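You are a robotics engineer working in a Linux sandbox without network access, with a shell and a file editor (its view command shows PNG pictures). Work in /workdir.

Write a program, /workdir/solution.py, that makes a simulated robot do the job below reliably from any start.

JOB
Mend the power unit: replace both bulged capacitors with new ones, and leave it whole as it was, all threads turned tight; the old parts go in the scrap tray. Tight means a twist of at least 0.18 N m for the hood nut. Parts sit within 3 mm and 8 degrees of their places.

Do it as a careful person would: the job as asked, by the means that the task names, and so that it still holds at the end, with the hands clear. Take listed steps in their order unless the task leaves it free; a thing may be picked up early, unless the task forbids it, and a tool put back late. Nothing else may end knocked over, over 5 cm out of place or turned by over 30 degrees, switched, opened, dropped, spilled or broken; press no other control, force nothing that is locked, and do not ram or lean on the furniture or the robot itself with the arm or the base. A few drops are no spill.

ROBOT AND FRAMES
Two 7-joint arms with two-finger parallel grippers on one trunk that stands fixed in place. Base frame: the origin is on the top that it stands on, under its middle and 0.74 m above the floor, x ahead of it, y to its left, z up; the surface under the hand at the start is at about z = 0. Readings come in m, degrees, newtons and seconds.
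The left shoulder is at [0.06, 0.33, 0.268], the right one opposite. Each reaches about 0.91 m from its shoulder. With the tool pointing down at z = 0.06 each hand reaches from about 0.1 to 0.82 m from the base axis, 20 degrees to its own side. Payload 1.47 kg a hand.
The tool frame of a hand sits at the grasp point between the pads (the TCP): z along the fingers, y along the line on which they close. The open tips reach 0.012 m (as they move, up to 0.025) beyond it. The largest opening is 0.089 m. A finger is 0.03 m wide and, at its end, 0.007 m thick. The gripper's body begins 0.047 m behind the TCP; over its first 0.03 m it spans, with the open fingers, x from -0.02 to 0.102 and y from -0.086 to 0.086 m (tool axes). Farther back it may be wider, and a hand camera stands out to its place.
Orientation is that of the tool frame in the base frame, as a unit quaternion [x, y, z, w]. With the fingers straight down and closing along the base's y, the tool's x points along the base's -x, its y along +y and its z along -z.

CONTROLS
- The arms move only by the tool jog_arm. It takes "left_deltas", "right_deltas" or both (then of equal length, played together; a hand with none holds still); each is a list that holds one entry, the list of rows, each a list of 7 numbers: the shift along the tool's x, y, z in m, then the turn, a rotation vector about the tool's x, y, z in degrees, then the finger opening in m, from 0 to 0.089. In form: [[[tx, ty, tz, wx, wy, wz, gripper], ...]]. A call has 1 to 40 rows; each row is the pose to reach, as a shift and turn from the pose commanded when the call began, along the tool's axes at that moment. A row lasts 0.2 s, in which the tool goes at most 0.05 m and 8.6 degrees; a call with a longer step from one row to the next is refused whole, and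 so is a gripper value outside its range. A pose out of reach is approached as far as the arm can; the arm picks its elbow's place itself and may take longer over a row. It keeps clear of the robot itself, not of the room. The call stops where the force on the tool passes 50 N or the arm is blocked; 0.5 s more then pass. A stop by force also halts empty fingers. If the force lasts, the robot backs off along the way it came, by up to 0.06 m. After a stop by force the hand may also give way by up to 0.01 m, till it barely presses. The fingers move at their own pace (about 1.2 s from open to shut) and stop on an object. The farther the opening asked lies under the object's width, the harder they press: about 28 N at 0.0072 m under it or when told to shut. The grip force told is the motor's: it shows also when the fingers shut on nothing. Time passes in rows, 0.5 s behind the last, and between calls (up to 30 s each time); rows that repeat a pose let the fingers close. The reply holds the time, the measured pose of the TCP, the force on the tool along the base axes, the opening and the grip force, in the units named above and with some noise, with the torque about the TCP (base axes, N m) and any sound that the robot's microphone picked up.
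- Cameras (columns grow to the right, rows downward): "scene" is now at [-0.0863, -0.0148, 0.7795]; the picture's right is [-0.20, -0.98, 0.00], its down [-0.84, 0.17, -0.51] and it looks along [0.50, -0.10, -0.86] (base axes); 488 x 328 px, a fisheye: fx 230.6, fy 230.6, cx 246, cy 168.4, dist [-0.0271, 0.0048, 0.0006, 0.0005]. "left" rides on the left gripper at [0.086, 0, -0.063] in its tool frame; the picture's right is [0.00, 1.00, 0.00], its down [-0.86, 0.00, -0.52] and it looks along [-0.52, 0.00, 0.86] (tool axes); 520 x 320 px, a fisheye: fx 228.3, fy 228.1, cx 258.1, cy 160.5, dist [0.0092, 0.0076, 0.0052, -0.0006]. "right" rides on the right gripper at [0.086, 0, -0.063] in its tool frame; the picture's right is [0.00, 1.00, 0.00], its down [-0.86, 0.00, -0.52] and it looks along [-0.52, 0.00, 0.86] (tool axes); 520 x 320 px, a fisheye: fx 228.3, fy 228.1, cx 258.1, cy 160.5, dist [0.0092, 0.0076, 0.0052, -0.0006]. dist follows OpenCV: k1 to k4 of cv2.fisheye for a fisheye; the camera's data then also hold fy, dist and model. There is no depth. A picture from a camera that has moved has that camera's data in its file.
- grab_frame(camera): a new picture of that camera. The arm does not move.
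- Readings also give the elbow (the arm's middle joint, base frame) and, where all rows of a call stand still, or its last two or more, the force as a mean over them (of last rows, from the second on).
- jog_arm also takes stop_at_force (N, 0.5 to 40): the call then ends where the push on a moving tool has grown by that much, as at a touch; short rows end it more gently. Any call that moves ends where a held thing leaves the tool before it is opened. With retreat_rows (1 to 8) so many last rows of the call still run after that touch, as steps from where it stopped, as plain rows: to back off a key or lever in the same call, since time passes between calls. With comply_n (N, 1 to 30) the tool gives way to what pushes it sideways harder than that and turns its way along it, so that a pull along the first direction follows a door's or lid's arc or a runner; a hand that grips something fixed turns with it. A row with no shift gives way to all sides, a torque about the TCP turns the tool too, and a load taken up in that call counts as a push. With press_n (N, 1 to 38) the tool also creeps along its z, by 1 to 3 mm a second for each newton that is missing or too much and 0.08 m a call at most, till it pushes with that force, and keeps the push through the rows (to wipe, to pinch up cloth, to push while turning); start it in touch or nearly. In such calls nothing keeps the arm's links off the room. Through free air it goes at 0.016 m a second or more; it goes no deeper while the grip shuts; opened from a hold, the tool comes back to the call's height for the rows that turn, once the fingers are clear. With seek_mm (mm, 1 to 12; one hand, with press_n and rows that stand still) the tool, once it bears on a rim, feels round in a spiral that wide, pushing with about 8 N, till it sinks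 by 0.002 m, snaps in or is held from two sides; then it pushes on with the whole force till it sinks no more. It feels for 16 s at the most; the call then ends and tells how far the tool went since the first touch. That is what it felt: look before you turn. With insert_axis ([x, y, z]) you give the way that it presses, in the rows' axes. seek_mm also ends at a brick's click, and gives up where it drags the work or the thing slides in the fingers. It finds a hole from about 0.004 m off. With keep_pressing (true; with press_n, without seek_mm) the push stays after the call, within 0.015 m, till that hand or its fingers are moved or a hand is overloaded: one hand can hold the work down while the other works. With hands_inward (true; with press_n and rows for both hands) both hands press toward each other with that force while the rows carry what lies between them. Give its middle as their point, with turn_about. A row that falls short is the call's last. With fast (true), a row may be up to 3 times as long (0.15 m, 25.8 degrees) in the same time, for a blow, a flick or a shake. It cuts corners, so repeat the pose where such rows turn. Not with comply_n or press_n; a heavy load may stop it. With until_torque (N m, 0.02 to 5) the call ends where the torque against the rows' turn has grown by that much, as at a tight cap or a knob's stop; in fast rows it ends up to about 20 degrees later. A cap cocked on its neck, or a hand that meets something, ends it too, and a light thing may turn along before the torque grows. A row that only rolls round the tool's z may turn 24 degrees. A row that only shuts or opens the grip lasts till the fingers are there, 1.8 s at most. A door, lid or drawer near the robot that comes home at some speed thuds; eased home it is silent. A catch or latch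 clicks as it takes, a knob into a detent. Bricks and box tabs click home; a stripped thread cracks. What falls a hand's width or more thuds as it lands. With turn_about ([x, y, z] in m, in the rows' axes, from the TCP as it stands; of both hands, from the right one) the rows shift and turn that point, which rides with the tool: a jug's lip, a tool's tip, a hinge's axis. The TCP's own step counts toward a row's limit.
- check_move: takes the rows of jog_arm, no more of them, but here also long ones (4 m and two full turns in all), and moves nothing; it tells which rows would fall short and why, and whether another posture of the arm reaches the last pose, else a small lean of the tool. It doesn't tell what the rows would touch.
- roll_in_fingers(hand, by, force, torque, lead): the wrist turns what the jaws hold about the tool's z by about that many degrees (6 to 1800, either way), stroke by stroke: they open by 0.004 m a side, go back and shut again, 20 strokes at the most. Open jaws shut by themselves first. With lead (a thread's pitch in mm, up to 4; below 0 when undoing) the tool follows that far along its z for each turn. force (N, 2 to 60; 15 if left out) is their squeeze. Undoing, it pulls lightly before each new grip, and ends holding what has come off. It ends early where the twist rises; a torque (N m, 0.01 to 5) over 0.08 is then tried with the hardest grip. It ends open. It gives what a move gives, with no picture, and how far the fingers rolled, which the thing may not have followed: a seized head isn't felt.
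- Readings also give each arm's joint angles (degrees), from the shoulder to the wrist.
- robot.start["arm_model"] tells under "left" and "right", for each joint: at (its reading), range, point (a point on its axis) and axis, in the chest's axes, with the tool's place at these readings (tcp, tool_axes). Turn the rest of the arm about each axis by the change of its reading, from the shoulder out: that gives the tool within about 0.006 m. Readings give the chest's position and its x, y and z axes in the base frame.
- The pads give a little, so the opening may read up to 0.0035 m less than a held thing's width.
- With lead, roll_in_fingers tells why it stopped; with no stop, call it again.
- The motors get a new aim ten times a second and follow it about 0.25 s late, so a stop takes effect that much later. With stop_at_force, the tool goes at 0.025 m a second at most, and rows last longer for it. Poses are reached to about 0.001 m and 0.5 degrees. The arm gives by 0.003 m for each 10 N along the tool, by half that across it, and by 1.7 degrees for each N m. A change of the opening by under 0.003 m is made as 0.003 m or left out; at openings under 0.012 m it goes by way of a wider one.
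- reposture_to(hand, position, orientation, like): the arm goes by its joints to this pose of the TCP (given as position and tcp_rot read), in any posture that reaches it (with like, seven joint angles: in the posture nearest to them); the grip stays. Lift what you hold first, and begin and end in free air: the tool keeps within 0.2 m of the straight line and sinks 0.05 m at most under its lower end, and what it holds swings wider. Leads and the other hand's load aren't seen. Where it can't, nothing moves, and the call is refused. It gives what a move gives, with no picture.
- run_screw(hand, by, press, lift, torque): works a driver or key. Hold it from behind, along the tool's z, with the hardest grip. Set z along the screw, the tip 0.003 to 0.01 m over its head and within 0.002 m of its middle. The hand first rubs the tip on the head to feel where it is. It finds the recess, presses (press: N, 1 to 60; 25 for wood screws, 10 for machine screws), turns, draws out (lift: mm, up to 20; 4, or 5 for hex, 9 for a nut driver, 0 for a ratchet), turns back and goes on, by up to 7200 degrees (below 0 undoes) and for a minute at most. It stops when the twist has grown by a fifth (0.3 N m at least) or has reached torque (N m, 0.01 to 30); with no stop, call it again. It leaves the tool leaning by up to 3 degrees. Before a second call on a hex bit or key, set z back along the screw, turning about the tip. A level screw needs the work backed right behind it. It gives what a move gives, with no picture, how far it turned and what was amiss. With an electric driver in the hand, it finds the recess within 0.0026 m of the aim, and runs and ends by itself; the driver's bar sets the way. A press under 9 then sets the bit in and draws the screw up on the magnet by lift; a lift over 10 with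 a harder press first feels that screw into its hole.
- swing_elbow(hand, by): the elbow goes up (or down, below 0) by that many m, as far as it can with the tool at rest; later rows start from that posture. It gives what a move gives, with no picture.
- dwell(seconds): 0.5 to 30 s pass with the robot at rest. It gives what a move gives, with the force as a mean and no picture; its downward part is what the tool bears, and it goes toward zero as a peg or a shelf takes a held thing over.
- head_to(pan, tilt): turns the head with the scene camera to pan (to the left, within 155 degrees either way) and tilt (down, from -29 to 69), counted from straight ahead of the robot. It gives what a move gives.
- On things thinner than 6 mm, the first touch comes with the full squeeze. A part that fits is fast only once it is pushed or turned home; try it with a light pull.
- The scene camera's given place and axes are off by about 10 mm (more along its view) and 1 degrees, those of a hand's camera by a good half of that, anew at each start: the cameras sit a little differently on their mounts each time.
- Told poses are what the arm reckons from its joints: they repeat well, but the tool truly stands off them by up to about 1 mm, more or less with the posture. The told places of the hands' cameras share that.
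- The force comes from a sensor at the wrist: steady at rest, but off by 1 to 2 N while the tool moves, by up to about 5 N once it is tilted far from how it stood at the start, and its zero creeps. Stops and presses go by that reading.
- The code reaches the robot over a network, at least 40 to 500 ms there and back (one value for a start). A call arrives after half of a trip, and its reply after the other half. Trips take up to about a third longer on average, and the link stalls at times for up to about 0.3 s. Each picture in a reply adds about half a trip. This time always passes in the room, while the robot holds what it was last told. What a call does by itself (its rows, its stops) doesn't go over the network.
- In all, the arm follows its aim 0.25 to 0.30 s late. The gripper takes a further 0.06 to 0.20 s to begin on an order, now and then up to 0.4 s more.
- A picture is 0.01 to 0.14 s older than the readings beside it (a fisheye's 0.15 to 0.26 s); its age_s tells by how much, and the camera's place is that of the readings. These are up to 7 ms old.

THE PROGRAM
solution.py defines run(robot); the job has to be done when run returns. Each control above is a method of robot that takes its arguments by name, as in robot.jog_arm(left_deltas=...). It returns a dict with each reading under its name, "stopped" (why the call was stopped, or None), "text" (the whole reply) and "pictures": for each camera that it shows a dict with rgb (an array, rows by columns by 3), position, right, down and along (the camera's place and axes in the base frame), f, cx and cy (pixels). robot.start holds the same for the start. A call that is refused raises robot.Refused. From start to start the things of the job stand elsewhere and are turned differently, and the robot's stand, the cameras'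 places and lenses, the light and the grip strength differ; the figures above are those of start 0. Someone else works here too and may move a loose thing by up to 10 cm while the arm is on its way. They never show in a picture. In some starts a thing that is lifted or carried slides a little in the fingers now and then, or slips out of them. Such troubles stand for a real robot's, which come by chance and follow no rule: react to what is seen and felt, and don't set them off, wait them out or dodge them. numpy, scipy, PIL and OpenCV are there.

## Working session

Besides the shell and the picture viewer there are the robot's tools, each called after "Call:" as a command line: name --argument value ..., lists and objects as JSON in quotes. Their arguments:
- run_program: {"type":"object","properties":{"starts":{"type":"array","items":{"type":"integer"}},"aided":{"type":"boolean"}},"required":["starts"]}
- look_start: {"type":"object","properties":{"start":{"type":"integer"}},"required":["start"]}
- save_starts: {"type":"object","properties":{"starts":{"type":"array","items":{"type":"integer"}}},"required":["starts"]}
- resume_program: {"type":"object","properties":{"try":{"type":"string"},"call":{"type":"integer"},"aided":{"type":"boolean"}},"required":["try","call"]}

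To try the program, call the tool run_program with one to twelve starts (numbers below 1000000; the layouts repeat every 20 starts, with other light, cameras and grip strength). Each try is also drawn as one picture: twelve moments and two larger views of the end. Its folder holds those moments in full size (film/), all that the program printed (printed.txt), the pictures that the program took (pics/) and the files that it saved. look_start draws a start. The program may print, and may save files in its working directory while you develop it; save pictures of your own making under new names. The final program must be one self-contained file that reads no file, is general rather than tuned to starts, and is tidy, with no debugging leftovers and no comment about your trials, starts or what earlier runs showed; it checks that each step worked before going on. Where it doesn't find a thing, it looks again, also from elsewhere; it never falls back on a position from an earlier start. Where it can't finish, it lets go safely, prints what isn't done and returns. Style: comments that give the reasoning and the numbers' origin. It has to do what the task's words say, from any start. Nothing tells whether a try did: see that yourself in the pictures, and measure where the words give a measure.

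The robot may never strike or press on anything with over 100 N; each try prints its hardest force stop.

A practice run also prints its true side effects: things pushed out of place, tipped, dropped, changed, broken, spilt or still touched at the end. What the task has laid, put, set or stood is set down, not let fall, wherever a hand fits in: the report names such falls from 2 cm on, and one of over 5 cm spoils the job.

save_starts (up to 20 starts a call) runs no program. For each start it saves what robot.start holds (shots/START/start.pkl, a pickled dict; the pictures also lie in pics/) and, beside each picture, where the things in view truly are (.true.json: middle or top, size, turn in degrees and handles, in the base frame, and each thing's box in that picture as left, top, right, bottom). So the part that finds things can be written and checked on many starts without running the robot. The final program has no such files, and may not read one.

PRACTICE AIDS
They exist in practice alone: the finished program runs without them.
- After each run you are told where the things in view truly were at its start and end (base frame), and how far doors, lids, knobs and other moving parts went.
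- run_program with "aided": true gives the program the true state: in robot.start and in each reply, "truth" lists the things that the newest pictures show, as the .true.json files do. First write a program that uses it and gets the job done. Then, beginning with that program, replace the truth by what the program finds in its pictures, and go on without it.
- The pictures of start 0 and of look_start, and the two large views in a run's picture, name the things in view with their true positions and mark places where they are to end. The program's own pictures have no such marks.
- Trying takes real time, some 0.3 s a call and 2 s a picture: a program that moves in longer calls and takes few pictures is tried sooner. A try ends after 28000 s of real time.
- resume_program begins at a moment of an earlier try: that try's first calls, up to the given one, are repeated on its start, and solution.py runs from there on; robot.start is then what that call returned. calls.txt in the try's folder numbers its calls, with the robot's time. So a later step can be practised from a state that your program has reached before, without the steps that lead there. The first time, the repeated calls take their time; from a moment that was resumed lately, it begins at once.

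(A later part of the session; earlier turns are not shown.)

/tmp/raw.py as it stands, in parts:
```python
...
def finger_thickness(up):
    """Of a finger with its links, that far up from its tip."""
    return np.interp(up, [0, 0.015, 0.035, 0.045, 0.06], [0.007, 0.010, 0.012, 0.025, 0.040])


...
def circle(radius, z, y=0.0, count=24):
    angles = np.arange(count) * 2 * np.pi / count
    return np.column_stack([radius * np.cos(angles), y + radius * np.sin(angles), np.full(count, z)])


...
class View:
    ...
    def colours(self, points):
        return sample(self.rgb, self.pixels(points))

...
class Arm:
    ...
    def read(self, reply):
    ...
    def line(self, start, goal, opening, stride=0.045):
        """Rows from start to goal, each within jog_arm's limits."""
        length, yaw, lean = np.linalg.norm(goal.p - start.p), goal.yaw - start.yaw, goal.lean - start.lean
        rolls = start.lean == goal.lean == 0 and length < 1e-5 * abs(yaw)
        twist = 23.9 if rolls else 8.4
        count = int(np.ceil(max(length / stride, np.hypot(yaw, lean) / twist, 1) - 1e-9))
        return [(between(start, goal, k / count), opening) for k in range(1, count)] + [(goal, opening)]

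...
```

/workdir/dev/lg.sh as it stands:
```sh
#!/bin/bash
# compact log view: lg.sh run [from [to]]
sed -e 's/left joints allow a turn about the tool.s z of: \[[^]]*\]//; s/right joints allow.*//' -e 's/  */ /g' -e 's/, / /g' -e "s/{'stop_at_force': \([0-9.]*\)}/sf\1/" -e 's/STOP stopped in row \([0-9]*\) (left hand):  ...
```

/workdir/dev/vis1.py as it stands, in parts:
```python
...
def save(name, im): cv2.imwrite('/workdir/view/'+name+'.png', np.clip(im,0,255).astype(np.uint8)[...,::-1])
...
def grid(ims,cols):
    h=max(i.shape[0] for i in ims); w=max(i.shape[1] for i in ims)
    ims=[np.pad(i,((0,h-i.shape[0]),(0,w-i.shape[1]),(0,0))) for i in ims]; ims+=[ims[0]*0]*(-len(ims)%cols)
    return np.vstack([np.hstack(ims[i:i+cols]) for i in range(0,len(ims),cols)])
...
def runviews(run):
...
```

View /workdir/view/a.png

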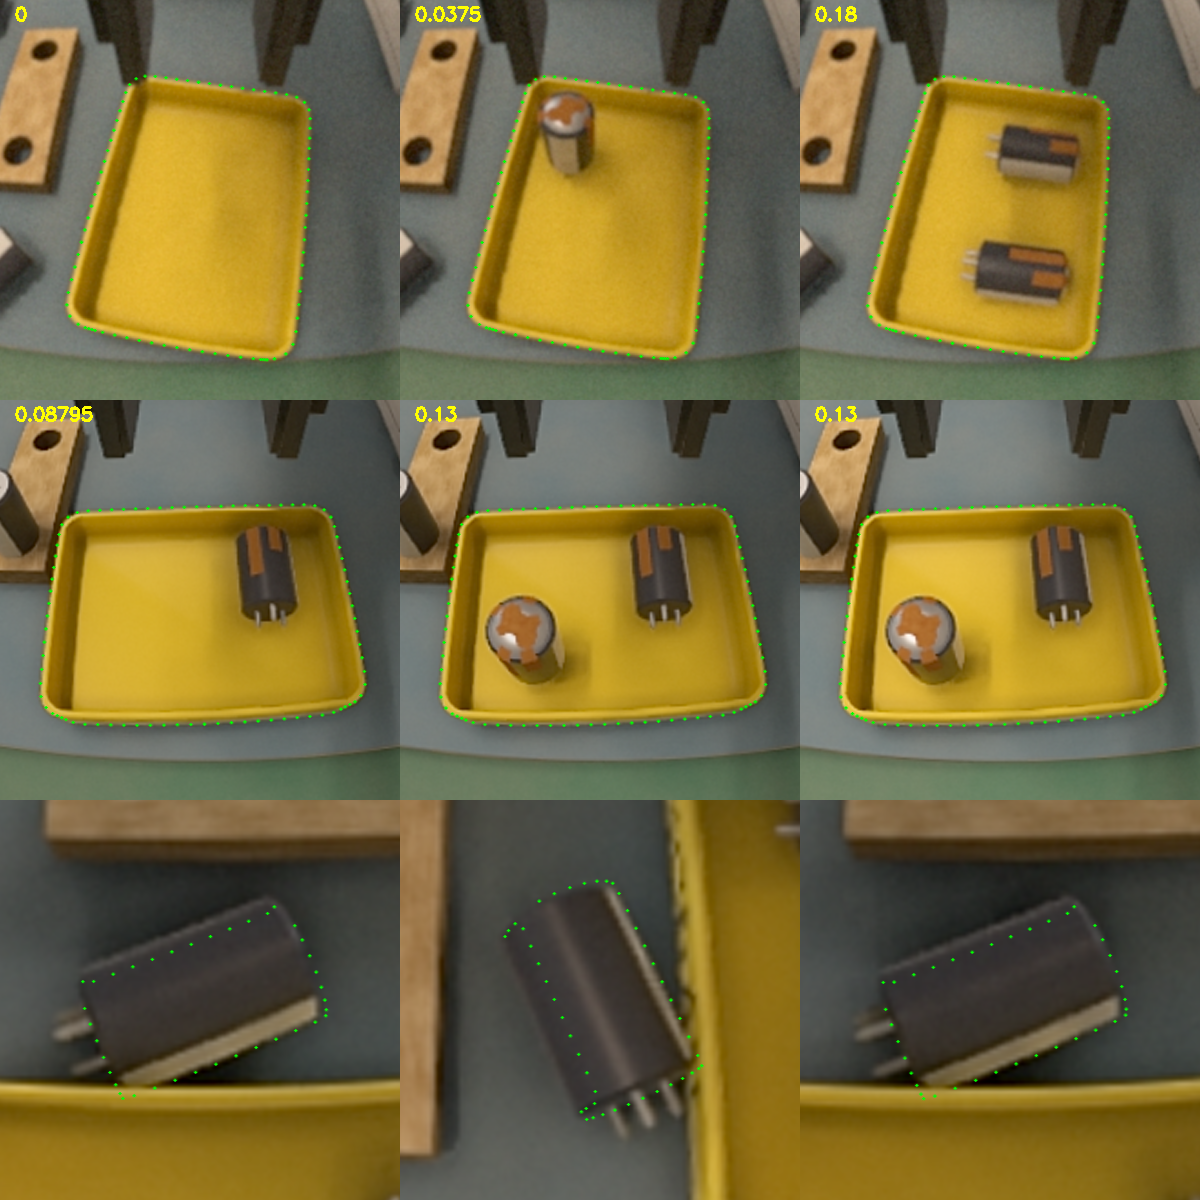

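```bash
cd /workdir; echo 140; W=170 dev/lg.sh 026_start140 | sed -n '/== 9 /,$p' | grep -v '^ *\[.*\] \(t=\|check\)' | grep -v '^\* \(pins\|free\|unit\|guesses\|sight\|locate tray\|locate holder\)' | cut -c1-150 | head -130
```

```text
140
== 9 fit new capacitor 1 369.4
* cap 0.69 [ 319.22 -160.51 45.73] [-0. -0.01 1. ] 147.33 0
* standing 0.83 [ 319.37 -160.62 44. ] -89.37 -90.00
* held 0.79 [-0.14 0.27 21.8 ] 179.70 was [-0.01 0. 21.8 ] -179.70 free 0.76 [-0.01 0.02 21.42] [0.69 0.5 ] 
* held 0.97 [-0.12 0.2 21.8 ] 179.45 was [-0.14 0.27 21.8 ] 179.70 free 0.97 [-0.12 0.27 21.72] [ 0.24 -0.17] 
* touch [-0.09 -0.17 8. ] [-2.6 -0.5 3.3]
* pushed [ 0.11 -0.17 -0.3 ] [-0.4 -0.8 15.5]
* new 0.52 [ 0.34 0.19 -0.05] -91.84 [-1.21 -1.04]
== 10 fit new capacitor 2 433.0
* cap 0.77 [ 278.81 -146.94 20.5 ] [ 0.08 -1. -0. ] 4.58 0
* room True -0.002177 0 0.034
* room False -0.001248 0 0.034
* drag [-13.55 6.44 0. ] [ 0. 0. 36.]
* cap 0.63 [ 267.33 -145.91 20.5 ] [ 0.07 -1. -0. ] -176.02 0
* room True 0.003 0 0.037
* pregrasp 0.75 [ 0.68 -0.2 -0. ]
== DROP capacitor [ -80. -193. 135.]
install cap: the part slipped out of the fingers
* cap 0.57 [ 333.05 -156.32 26.32] [ 0.97 0.04 -0.22] 95.83 0.52
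* cap 0.41 [382.05 -35.95 29.87] [-0.97 0.04 -0.26] -9.96 0
* cap 0.41 [427.23 -35.11 20.5 ] [1. 0.01 0. ] -89.40 0
* cap 0.59 [ 306.21 -104.88 36.5 ] [-0.06 -1. 0. ] 176.36 0
* room True 0.0015 0 0.037
* room False 0.0015 0 0.037
* drag [-37.47 24.93 0. ] [ 0. 0. 36.]
* cap 0.49 [177.74 -95.74 12.5 ] [-0.03 -1. 0. ] 178.10 0
* cap 0.40 [352.6 -34.63 20.5 ] [ 1. -0.02 0. ] -91.15 0
* cap 0.68 [161.53 -96.18 12.5 ] [ 0. -1. -0.] 0.15 0
* room True 0.003 0 0.037
* pregrasp 0.76 [ 0.09 0.52 -0. ]
* holes (0.98 0.98)
* stood 150.00 0.007676 [-1.9 1.1 1.2]
* standing 0.13 [ 323.29 -161.7 44. ] -140.39 -132.00
install cap: the capacitor is no longer where it was seen
* cap 0.68 [ 250.35 -117.67 20.5 ] [ 0.76 -0.65 -0. ] 49.09 0
* room True 0.003 0 0.037
* pregrasp 0.80 [-0.88 -0.07 -0. ]
* holes (0.98 0.98)
* stood 150.00 0.0007449 [-1.7 1.1 0.8]
* standing 0.90 [ 319.06 -160.48 44. ] 93.42 99.00
* held 0.88 [ 0.06 0.37 21.6 ] -179.19 was [-0.23 0. 21.6 ] -179.99 free 0.90 [-0.24 0.01 22.08] [-0.67 0.86] 
* held 0.52 [-0.96 0.34 21.6 ] -168.89 was [ 0.06 0.37 21.6 ] -179.19 free 0.46 [ 0.06 0.38 20.96] [-0.41 0.71] 
* touch [-0.4 -0.2 10.3] [-0.6 1.2 1. ]
* pushed [ 0.4 -0. 8.7] [-0.8 1.1 18.1]
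* sought [ 0.1 -3.9 8.7] [-1.1 1.5 1.7]
* held 0.55 [-3.37 0.01 21.6 ] -172.36 was [-0.96 0.34 21.6 ] -168.89 free 0.46 [-0.98 0.36 20.12] [-1.58 -0.6 ] SLID
* touch [ 0.04 -0.34 12.92] [-0.4 0.4 0.5]
* pushed [-0.16 -1.14 12.62] [-1.4 -0.7 17.6]
* sought [-3.06 -2.34 8.82] [0.2 0.1 1.3]
* held 0.48 [-2.13 0.33 20.15] -169.16 was [-0.98 0.36 20.12] -170.97 free 0.42 [-1.01 0.35 19.62] [-5.55 -0.15] 
* touch [-0.17 -0.21 12.12] [-0.2 0.4 0.4]
* pushed [ 0.33 -1.51 11.62] [-1.8 -0.2 16.7]
* sought [ 1.23 -1.81 7.32] [-0.5 0.8 0.1]
* new 0.25 [0.15 0.7 0.36] -87.73 [ 0.12 -0.45]
install cap: the new capacitor does not sit right
* old 0.22 0.03125
* holes (0.98 0.98)
* stood 90.16 -0.0023 [-0.2 0.1 0.1]
* cap 0.81 [ 319.25 -159.54 44.65] [-0.01 -0.01 1. ] -91.80 0
* standing 0.81 [ 319.1 -159.45 44. ] -92.61 -93.00
* held 0.83 [-0.6 0.3 22.2] -177.89 was [-0.64 0. 22.2 ] -179.86 free 0.81 [-0.65 -0.01 22.01] [0.46 0.68] 
* held 0.95 [-0.53 0.24 22.2 ] -178.49 was [-0.6 0.3 22.2] -177.89 free 0.95 [-0.6 0.28 22.34] [-0.3 -0.23] 
* touch [-0.21 -0.46 7.2 ] [-1.1 0. 0.8]
* pushed [ 0.09 -0.46 -0.2 ] [-0.9 0.1 16.1]
* new 0.65 [ 0.08 0.78 -1.31] -90.80 [-0.4 -1.07]
== 11 put the clamp bar back 1003.3
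* locate clamp bar 0.98 [395.68 436.47 16. ] 90.02 [-0. 0. 1.]
* pick clamp bar 0.98 [395.48 435.65 16. ] 89.79 [-0. 0. 1.] 0.018
* gripped [-17.84 0. 18.88]
* held 0.91 [-18.33 0.15 18.88] -90.12 was [-17.84 0. 18.88] -89.87 free 0.91 [-18.31 0.11 18.36] [-0.64 -2.36] 
== DROP clamp bar [ 0. -18. 118.]
put back: the part slipped out of the fingers
* locate clamp bar 0.77 [399.12 100.65 99.47] 0.99 [0.01 0.01 1. ]
* back clamp bar [-0.13 0.62 24.47] 0.81
* locate clamp bar 0.76 [400.09 100.91 99.47] 0.40 [0.01 0.01 1. ]
* locate clamp bar 0.78 [398.95 100.68 99.47] 0.99 [0.01 0.01 1. ]
* pick clamp bar 0.92 [399.46 99.64 78.49] 0.22 [0.01 0.01 1. ] 0.018
* gripped [-17.76 0. 18.48]
* laid clamp bar 0.00352
* locate clamp bar 0.98 [395.49 436.31 16. ] 89.74 [-0. -0. 1.]
* pick clamp bar 0.98 [395.27 435.51 16. ] 89.60 [-0. 0. 1.] 0.018
* gripped [-18.04 0. 19. ]
* held 0.91 [-18.6 0.15 19. ] -90.17 was [-18.04 0. 19. ] -89.94 free 0.91 [-18.6 0.11 18.68] [-0.02 -1.06] 
* touch [ 0.39 -0.18 0.2 ] [-0.6 0.1 -0.5]
* locate clamp bar 0.96 [399.99 99.96 75.15] 0.09046 [-0. 0. 1.]
* back clamp bar [ 0.64 -0.12 0.15] -0.08736
== 12 put the hood back 1124.2
* locate hood 0.93 [394.76 304.3 59. ] 89.83 [-0. 0. 1.]
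* pick hood 0.87 [394.71 304.26 59. ] 89.83 [-0. 0. 1.] 0
* gripped [ 0.01 0. 27.8 ]
* held 0.59 [ 1.08 0.32 27.8 ] -90.12 was [ 0.01 0. 27.8 ] -90.05 free 0.70 [ 0.22 0.29 30.71] [0.06 0.09] SLID
* touch [ 0.02 -0.28 -0.11] [-0.4 -0.3 -2.7]
* locate hood 0.85 [399.96 99.3 76.89] -0.01329 [-0. -0. 1.]
* back hood [ 0.67 -0.75 -0.11] -0.18
== 13 put the left nut back 1163.2
* locate left nut 0.98 [345.49 396.78 21. ] 93.66 [0. 0. 1.]
* pick left nut 0.97 [345.12 396.55 21. ] 96.25 [0. 0. 1.] 0
* gripped [ 0.56 0. 14.5 ]
* collar 0.37
== DROP left nut [ 0. 99. 133.]
put back: the part slipped out of the fingers
* locate left nut 0.49 [400.09 191.79 118.7 ] 108.94 [-0.01 -0. 1. ]
* locate left nut 0.79 [402.13 195. 90. ] -3.90 [-0. -0. 1.]
* locate left nut 0.88 [402.03 191.35 97.59] -177.83 [ 0.21 -0.58 0.78]
* back left nut [ 2.95 -6.83 7.59] 1.99
put back: the left nut is not in its place
* locate left nut 0.88 [401.9 191.3 97.59] 177.19 [ 0.21 -0.58 0.78]
* pick left nut 0.92 [402.18 191.41 97.59] 174.55 [ 0.21 -0.58 0.78] 0
put back: the fingers closed on 0.014 m instead of 0.026 m
* locate left nut 0.30 [390.98 191.32 97.59] 178.11 [ 0.21 -0.58 0.78]
* locate left nut 0.79 [398.71 195.48 24.05] 107.63 [ 0.65 -0.74 0.15]
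* locate left nut 0.81 [396.9 204.62 24.05] 78.43 [ 0.65 -0.74 0.15]
* back left nut [ -2.42 6.65 -65.95] 78.31
put back: the left nut is not in its place
* locate left nut 0.80 [398.14 197.51 24.05] 67.39 [ 0.65 -0.74 0.15]
* locate left nut 0.81 [396.95 203.18 24.05] 87.49 [ 0.65 -0.74 0.15]
* back left nut [ -2.41 5.06 -65.95] 87.41
put back: the left nut is not in its place
* locate left nut 0.80 [398.05 198.13 24.05] 126.04 [ 0.65 -0.74 0.15]
* locate left nut 0.82 [397.17 202.44 24.05] 85.30 [ 0.65 -0.74 0.15]
* back left nut [ -2.04 4.35 -65.95] 85.18
== 14 put the right nut back 1253.8
* locate right nut 0.98 [444.5 395.71 21. ] 86.46 [0. 0. 1.]
* pick right nut 0.97 [444.63 395.64 21. ] 83.84 [0. 0. 1.] 0
* gripped [ 0.16 0. 14.9 ]
* collar 0.46
== DROP right nut [ 20. 71. 140.]
put back: the part slipped out of the fingers
* locate right nut 0.41 [418.18 168.89 124.6 ] 91.84 [ 0. -0. 1.]
* locate right nut 0.96 [417.47 180.39 90. ] 20.31 [0. 0. 1.]
```

```bash
cd /workdir; echo 140; W=170 dev/lg.sh 026_start140 | sed -n '/== 14 /,$p' | grep -v '^ *\[.*\] \(t=\|check\)' | grep -v '^\* \(pins\|free\|unit\|guesses\|sight\|locate tray\|locate holder\|stroke\)' | cut -c1-150 | tail -n +9 | head -24; for s in 157 155 147; do echo $s;  W=170 dev/lg.sh 026_start$s | sed -n '/== 11 /,$p' | grep -v '^ *\[.*\] \(t=\|check\)' | grep -v '^\* \(pins\|free\|unit\|guesses\|sight\|locate tray\|locate holder\|stroke\|held\|gripped\|twists\|proud\)' | cut -c1-120 | head -60; done
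```

```text
140
* locate right nut 0.96 [417.47 180.39 90. ] 20.31 [0. 0. 1.]
* pick right nut 0.92 [417.55 180.21 90. ] 17.92 [0. 0. 1.] 0
* gripped [-0.1 0. 14.9]
* collar 0.66
* held 0.66 [-0.34 0.2 14.9 ] -111.15 was [-0.1 0. 14.9] -116.90 free 0.68 [-0.1 0.04 14.8 ] [ 3.5 -2.77] 
* touch [-0.3 0.39 -0.2 ] [-0.5 0. -0.9]
* locate right nut 0.96 [399.61 2.06 95.8 ] -26.68 [ 0. -0.01 1. ]
* back right nut [-0.09 0.41 5.8 ] -26.80
== 15 tighten the left nut 1313.6
tighten: the nut is not in the fingers
tighten: the nut is not in the fingers
tighten: the nut is not in the fingers
tighten: the nut is not in the fingers
tighten: the nut is not in the fingers
tighten: the nut is not in the fingers
Traceback (most recent call last):
<run_path>.Trouble: the nut is not in the fingers
END Trouble the nut is not in the fingers 1400.9
157
== 11 put the clamp bar back 1959.8
* locate clamp bar 0.98 [392.53 386.09 16. ] 89.71 [-0. 0. 1.]
* pick clamp bar 0.98 [392.28 385.45 16. ] 89.50 [-0. 0. 1.] 0.018
put back: the part slipped out of the fingers
* locate clamp bar 0.17 [391.91 265.19 67. ] 45.01 [-0. 0. 1.]
* locate clamp bar 0.94 [398.06 298.67 57.4 ] 61.11 [-0.02 0.01 1. ]
* pick clamp bar 0.71 [397.05 293.88 66.34] 61.46 [-0.02 0.01 1. ] 0.07
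* touch [ 0.15 -0.17 30.78] [0.4 0.7 0.4]
* pushed [-0.05 0.33 30.28] [-0.7 2.1 7.1]
* sought [-0.85 -6.17 8.08] [-0.9 -0.5 1.1]
* locate clamp bar 0.96 [396.64 49.92 88.99] 2.02 [ 0.11 -0.08 0.99]
* back clamp bar [-2.95 -0.54 13.99] 1.93
put back: the clamp bar is not in its place
* locate clamp bar 0.96 [396.95 50.18 88.99] 1.98 [ 0.11 -0.08 0.99]
* back clamp bar [-2.64 -0.28 13.99] 1.89
* locate clamp bar 0.95 [396.76 49.96 88.99] 1.98 [ 0.11 -0.08 0.99]
* locate clamp bar 0.95 [396.68 50.07 88.99] 1.98 [ 0.11 -0.08 0.99]
* pick clamp bar 0.95 [396.53 50.04 88.99] 2.00 [ 0.11 -0.08 0.99] 0.018
* laid clamp bar 0.005087
* locate clamp bar 0.98 [396.11 385.85 16. ] 91.16 [0. 0. 1.]
* pick clamp bar 0.98 [396.14 385.08 16. ] 90.99 [-0. 0. 1.] 0.018
* touch [ 0.39 -0.41 -0.02] [ 0.5 0.7 -0.7]
* locate clamp bar 0.96 [399.8 50.11 74.9 ] 0.06432 [-0.01 0. 1. ]
* back clamp bar [ 0.27 -0.39 -0.1 ] -0.01212
== 12 put the hood back 2102.3
* locate hood 0.92 [394.25 254.19 59. ] 89.97 [0. 0. 1.]
* pick hood 0.87 [394.39 254.28 59. ] 89.95 [ 0. -0. 1.] 0
* touch [ 0.48 -0.25 0. ] [ 0.2 0.5 -2.6]
* locate hood 0.86 [400.2 49.98 77. ] 0.14 [-0. 0. 1.]
* back hood [ 0.89 -0.34 0. ] 0.10
== 13 put the left nut back 2134.8
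* locate left nut 0.98 [344.08 346.44 21. ] 85.46 [0. 0. 1.]
* pick left nut 0.97 [343.79 346.36 21. ] 82.90 [ 0. -0. 1.] 0
* collar 0.54
* touch [-0.22 -0.84 -0.2 ] [ 0.1 0.1 -0.6]
* locate left nut 0.96 [399.1 148.87 95.8 ] 79.26 [-0. 0. 1.]
* back left nut [-0.03 -0.28 5.8 ] 79.08
== 14 put the right nut back 2162.2
* locate right nut 0.98 [444.02 349.65 21. ] 100.74 [-0. -0. 1.]
* pick right nut 0.97 [443.76 349.64 21. ] 97.60 [-0. -0. 1.] 0
put back: the fingers closed on 0.000 m instead of 0.026 m
* locate right nut 0.08182 [432.48 362.5 21. ] 105.51 [0. 0. 1.]
* locate right nut 0.98 [408.65 292.37 21. ] -10.38 [-0. -0. 1.]
* pick right nut 0.96 [408.43 292.25 21. ] 170.68 [-0. -0. 1.] 0
Traceback (most recent call last):
AssertionError: time cap
END AssertionError time cap 2201.6
155
== 11 put the clamp bar back 694.1
* locate clamp bar 0.98 [394.65 437.07 16. ] 89.72 [ 0. -0. 1.]
* pick clamp bar 0.99 [394.63 436.76 16. ] 89.62 [ 0. -0. 1.] 0.018
== DROP clamp bar [ 11. 218. 140.]
put back: the part slipped out of the fingers
* locate clamp bar 0.93 [392.29 340.07 67. ] 63.16 [-0. 0. 1.]
* pick clamp bar 0.94 [392.46 340.09 67. ] 63.23 [ 0. -0. 1.] 0.07
* touch [ 0.52 -0.13 0.54] [-0.6 0. 0.4]
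* locate clamp bar 0.96 [398.33 101.04 75.34] 0.46 [-0. -0. 1.]
* back clamp bar [0.28 0.09 0.34] 0.16
== 12 put the hood back 747.8
* locate hood 0.94 [394.43 305.46 59. ] 89.53 [-0. 0. 1.]
* pick hood 0.89 [394.5 305.34 59. ] 89.49 [-0. 0. 1.] 0
* touch [ 0.32 -0.21 0.4 ] [-0.4 0.7 -1.8]
* locate hood 0.89 [399.05 100.34 77.4 ] 0.19 [-0. -0. 1.]
* back hood [ 0.91 -0.54 0.4 ] -0.11
== 13 put the left nut back 779.9
* locate left nut 0.98 [329.35 396.08 21. ] 173.81 [0. 0. 1.]
* pick left nut 0.95 [329.22 395.87 21. ] 154.21 [0. 0. 1.] 0
* collar 2.92
put back: the fingers closed on 0.014 m instead of 0.026 m
* locate left nut 0.98 [331.66 395.72 21. ] 151.77 [0. 0. 1.]
* pick left nut 0.94 [331.47 395.49 21. ] 172.67 [0. 0. 1.] 0
* collar 2.97
== DROP left nut [-28. 235. 220.]
put back: the part slipped out of the fingers
* locate left nut 0.07248 [382.2 322.53 21. ] 170.96 [0. 0. 1.]
* locate left nut 0.97 [309.5 372.1 13. ] 5.57 [ 0. -0. 1.]
* pick left nut 0.97 [309.57 370.17 21.69] -174.61 [ 0. -0. 1.] 0
* collar 0.39
* touch [-0.33 -0.84 8.39] [-0.3 0.1 -0.2]
* pushed [-0.13 -1.94 0.49] [ 1.1 -1.1 3.3]
* locate left nut 0.96 [397.07 198.97 96.49] -179.65 [-0. 0. 1.]
* back left nut [-0.09 -0.97 6.49] 0.0004043
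== 14 put the right nut back 881.6
* locate right nut 0.98 [444.5 396.69 21. ] -32.73 [-0. 0. 1.]
* pick right nut 0.97 [444.28 396.78 21. ] -36.52 [0. 0. 1.] 0
* collar 0.44
* touch [-0.38 -0.3 -0.4 ] [-0.3 -0.2 0.2]
* locate right nut 0.97 [398.48 3.35 95.6 ] -41.43 [0. 0. 1.]
* back right nut [-0.45 0.07 5.6 ] -41.95
== 15 tighten the left nut 913.0
== 16 tighten the right nut 1004.1
== 17 withdraw the hand 1106.6
END ok 1110.7
147
== 11 put the clamp bar back 779.2
* locate clamp bar 0.98 [394.65 436.49 16. ] 89.81 [-0. 0. 1.]
* pick clamp bar 0.98 [394.79 436. 16. ] 89.79 [-0. 0. 1.] 0.018
* touch [ 0.09 0.04 -0. ] [-0.1 0.1 0.9]
* locate clamp bar 0.96 [398.56 100.05 75. ] -0.007898 [0. 0. 1.]
* back clamp bar [ 0.45 -0.44 -0. ] -0.17
== 12 put the hood back 818.6
* locate hood 0.93 [394.64 304.44 59. ] 89.72 [0. 0. 1.]
* pick hood 0.88 [394.69 304.69 59. ] 89.75 [0. 0. 1.] 0
* touch [-0.39 0.39 0.4 ] [-0.4 0.5 -1.9]
* locate hood 0.87 [398.21 100.6 77.4 ] 0.28 [-0. -0. 1.]
* back hood [-0.07 0.02 0.4 ] 0.09325
== 13 put the left nut back 853.6
* locate left nut 0.98 [343.86 396.69 21. ] 85.21 [0. 0. 1.]
* pick left nut 0.97 [343.61 396.36 21. ] 83.33 [0. 0. 1.] 0
* collar 0.38
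* touch [-0.26 -0.07 -0.1 ] [0. 0. 0.9]
* locate left nut 0.96 [397.24 199.09 95.9 ] 97.11 [0. 0. 1.]
* back left nut [-0.93 0.38 5.9 ] -83.11
== 14 put the right nut back 885.5
* locate right nut 0.98 [444.15 396.36 21. ] 85.04 [-0. 0. 1.]
* pick right nut 0.97 [444.05 396.18 21. ] 83.60 [-0. 0. 1.] 0
* collar 0.42
== DROP right nut [ 0. -97. 134.]
put back: the part slipped out of the fingers
* locate right nut 0.96 [398.46 1.55 100.55] 63.65 [-0.02 -0.08 1. ]
* locate right nut 0.96 [398.16 1.41 100.55] 72.04 [-0.02 -0.08 1. ]
* back right nut [-0.69 -1.2 10.55] 71.88
== 15 tighten the left nut 917.6
== 16 tighten the right nut 1009.7
== 17 withdraw the hand 1111.0
END ok 1115.5
```

```bash
cd /workdir; W=170 dev/lg.sh 026_start155 | sed -n '/== 13 /,$p' | head -52 | tail -46; W=150 dev/lg.sh 026_start155 | sed -n '/== 2 /,/== 4 /p' | grep -v '^ *\[.*\] \(t=\|check\)'
```

```text
 [388] t=789.3 l12 sf8 p=[329.4 396. 74.9] yaw=-269.7 F=[-0.3 0.6 -0.1] Tz=0.0 w=0.0396 
* pick left nut 0.95 [329.22 395.87 21. ] 154.21 [0. 0. 1.] 0
 [390] t=791.2 l4 sf8 p=[329.3 396.1 60.4] yaw=-269.7 F=[-0.5 0.6 0.1] Tz=0.0 w=0.0396 
 [391] t=792.2 l2 p=[329.3 396.1 60.5] yaw=-269.7 F=[-0.4 0.6 -0.1] Tz=-0.01 w=0.0396 
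 [392] t=793.9 l5 sf7 p=[329.6 395.8 34.8] yaw=-269.7 F=[-0.6 0.4 -0.1] Tz=0.0 w=0.0396 
 [393] t=795.4 l1 p=[329.8 396. 35.1] yaw=-269.8 F=[-0.7 0.2 -0.4] Tz=-0.01 w=0.0275 
* gripped [ 0.11 0. 14.1 ]
* collar 2.92
 [395] t=796.9 l1 p=[329.8 396. 35. ] yaw=-269.8 F=[-0.8 0.4 -0.1] Tz=-0.01 w=0.0396 
 [396] t=798.0 l2 p=[329.3 395.8 60.3] yaw=-269.8 F=[-0.5 0.7 -0.3] Tz=-0.01 w=0.0396 
 [397] t=799.2 l3 p=[330.4 391.4 64.4] yaw=89.9 lean=-9.8 F=[-0.2 0.2 -0.1] Tz=-0.02 w=0.0396 
 [398] t=800.3 l2 p=[329.5 390.3 64.3] yaw=89.9 lean=-9.8 F=[0.0 0.7 0.3] Tz=-0.01 w=0.0396 
 [399] t=802.0 l5 sf7 p=[329.7 390.4 39.2] yaw=-269.9 lean=-9.8 F=[-0.3 0.4 -0.3] Tz=-0.01 w=0.0396 
 [400] t=803.5 l1 p=[331.6 389.9 43.3] yaw=89.9 lean=-9.7 F=[-1.8 -0.9 9.9] Tz=0.0 w=0.0144 
put back: the fingers closed on 0.014 m instead of 0.026 m
 [401] t=805.6 l1 p=[331.3 389.6 43.7] yaw=89.9 lean=-9.7 F=[-0.6 0.6 -0.6] Tz=-0.03 w=0.0248 
 [402] t=807.0 l4 p=[328.9 390.1 135. ] yaw=89.9 lean=-9.8 F=[-0.6 0.7 -0.5] Tz=-0.03 w=0.0248 
 [403] t=808.3 l3 p=[329.5 390.5 135. ] yaw=-269.8 F=[-0.8 0.6 -0.3] Tz=-0.01 w=0.0248 
 [404] t=811.0 l10 p=[378.5 49.4 219.5] yaw=-269.9 F=[-0.4 0.4 -0.1] Tz=-0.01 w=0.0248 
 [405] t=812.0 l {'hand': 'left' 'position': [0.3786022033804638 0.050053834854921014 0.22] 'orientation': [-0.7066290353045531 0.7075842045047053 0.0 0.0] 'like': [41.30
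 [406] t=813.4 l4 p=[399.1 89.7 206.6] yaw=-269.8 F=[-1.0 0.4 -0.4] Tz=-0.01 w=0.0248 
* sight 0.91 [0.09 0.13 0. ] -0.03153
 [408] t=816.6 l11 p=[329.7 443.6 135. ] yaw=-269.8 F=[-0.6 0.3 -0.1] Tz=-0.01 w=0.0248 
* locate left nut 0.98 [331.66 395.72 21. ] 151.77 [0. 0. 1.]
 [410] t=818.2 l3 p=[331.1 395.2 135.2] yaw=90.0 F=[0.2 0.3 -0.1] Tz=0.0 w=0.0396 
 [411] t=821.2 l12 sf8 p=[331.2 395.8 75.1] yaw=-269.8 F=[-0.3 0.7 0.0] Tz=0.0 w=0.0396 
* pick left nut 0.94 [331.47 395.49 21. ] 172.67 [0. 0. 1.] 0
 [413] t=823.1 l4 sf8 p=[331.9 396. 60.8] yaw=-269.8 F=[-0.1 0.5 0.1] Tz=0.0 w=0.0396 
 [414] t=824.2 l2 p=[331.9 396. 60.9] yaw=-269.8 F=[-0.2 0.4 -0.3] Tz=0.01 w=0.0396 
 [415] t=825.2 l2 p=[331. 395. 60.] yaw=-269.8 F=[-0.5 0.1 -0.1] Tz=0.0 w=0.0396 
 [416] t=826.9 l5 sf7 p=[331.2 395.3 35.3] yaw=-269.8 F=[-0.5 0.6 0.4] Tz=-0.01 w=0.0396 
 [417] t=828.4 l1 p=[331.1 395.3 35.4] yaw=-269.8 F=[-0.2 0.3 0.6] Tz=-0.01 w=0.0259 
* gripped [-0.19 0. 14.4 ]
* collar 2.97
 [419] t=829.9 l1 p=[331.1 395.3 35.4] yaw=-269.8 F=[-0.4 0.7 0.3] Tz=0.0 w=0.04 
 [420] t=831.0 l2 p=[330.8 396.1 60.6] yaw=-269.8 F=[-0.3 0.2 0.3] Tz=-0.01 w=0.04 
 [421] t=832.3 l3 p=[330.9 390.9 64.5] yaw=-269.9 lean=-9.8 F=[-0.2 0.6 -0.5] Tz=-0.01 w=0.04 
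 [422] t=833.9 l5 sf7 p=[330.9 390.2 39.4] yaw=-269.9 lean=-9.8 F=[-0.4 0.9 -0.1] Tz=-0.01 w=0.04 
 [423] t=835.4 l1 p=[330.8 390.2 39.5] yaw=-269.9 lean=-9.8 F=[-0.2 0.6 0.0] Tz=-0.01 w=0.0256 
 [424] t=837.1 l5 p=[330.5 390.2 134.9] yaw=-269.9 lean=-9.8 F=[-0.5 0.5 -0.5] Tz=-0.02 w=0.0256 
== DROP left nut [-28. 235. 220.]
 [425] t=839.9 l6 p=[369. 335.5 219.6] yaw=89.9 F=[-0.5 0.6 -0.5] Tz=0.0 w=0.0 heard: thud
put back: the part slipped out of the fingers
 [426] t=841.2 l1 p=[369. 335.5 219.6] yaw=89.9 F=[-0.4 0.7 -0.2] Tz=0.0 w=0.0101 
 [427] t=843.5 l8 p=[398.5 90.3 206.6] yaw=-269.6 F=[-0.4 0.4 0.2] Tz=-0.01 w=0.0101 
* sight 0.91 [-0.12 -0.3 -0. ] 0.0668
== 2 take the left nut off 27.4
* unit 0.62 [-0.02 0.59 -0. ] 0.03059
== DROP left nut [-42. 248. 135.]
take off: the part slipped out of the fingers
* locate left nut 0.15 [367.95 361.37 21. ] 147.79 [0. 0. 1.]
* locate left nut 0.98 [375.12 378.77 13. ] 5.54 [ 0. -0. 1.]
* locate left nut 0.98 [375.16 377.08 21. ] -171.48 [0. 0. 1.]
* pick left nut 0.94 [375.04 376.79 21. ] 171.56 [0. 0. 1.] 0
* gripped [-0.11 0. 14.9 ]
* laid left nut 0.0002
== 3 take the right nut off 141.4
* unit 0.50 [ 0.13 -0.09 -0. ] -0.006874
== DROP right nut [ 29. 153. 135.]
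take off: the part slipped out of the fingers
* locate right nut 0.99 [426.54 249.07 21. ] 151.42 [0. 0. 1.]
* locate right nut 0.98 [426.59 249.43 21. ] 158.92 [0. 0. 1.]
* pick right nut 0.98 [426.27 248.83 21. ] 155.97 [-0. 0. 1.] 0
* gripped [-0.14 0. 14.1 ]
* laid right nut -0.0004
== 4 take the hood off 263.2
```

```bash
cd /workdir; cat > dev/g13.py <<'E'
exec(open('/workdir/dev/vis1.py').read())
V=runviews('026_start153'); v=V[111]; print(v.opening)
ims=[]
for x in (0.015,0.008):
    y,z=np.meshgrid(np.arange(-0.06,0.06,0.0002),np.arange(-0.035,0.035,0.0002))
    im=v.colours(v.tool(np.dstack([0*y+x,y,z]))); im=np.clip(255*(np.clip(im,0,255)/255)**0.5,0,255).astype(np.uint8).copy()
    for up in np.arange(0,0.06,0.002):
        for s in (-1,1):
            for yy in (v.opening/2,v.opening/2+finger_thickness(up)):
                cv2.circle(im,(int((s*yy+0.06)/0.0002),int((0.025-up+0.035)/0.0002)),1,(0,255,0),-1)
    ims.append(im)
save('a',grid(ims,2))
E
python3 dev/g13.py
```

```text
0.0399
```

View /workdir/view/a.png

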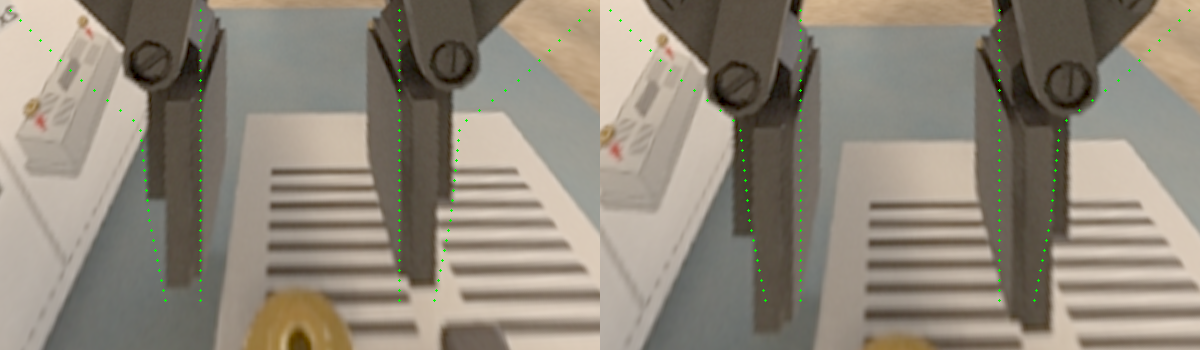

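```bash
cd /workdir; cat > dev/g13.py <<'E'
exec(open('/workdir/dev/vis1.py').read())
V=runviews('026_start153')
vs=[V[78], V[111], V[min(V)]]; print([v.opening for v in vs])
ims=[]
for v in vs:
  for x in (0.015,0.010,0.006):
    y,z=np.meshgrid(v.opening/2+np.arange(-0.005,0.035,0.0001),np.arange(-0.015,0.030,0.0001))
    im=v.colours(v.tool(np.dstack([0*y+x,y,z]))); im=np.clip(255*(np.clip(im,0,255)/255)**0.5,0,255).astype(np.uint8).copy()
    for k in range(0,450,50):
        cv2.line(im,(0,k),(400,k),(0,255,0) if k!=150 else (255,0,0),1)
        cv2.line(im,(k,0),(k,450),(0,255,0) if k!=50 else (255,0,0),1)
    ims.append(im)
save('a',grid(ims,3))
E
python3 dev/g13.py
```

```text
[0.0099, 0.0399, 0.0889]
```

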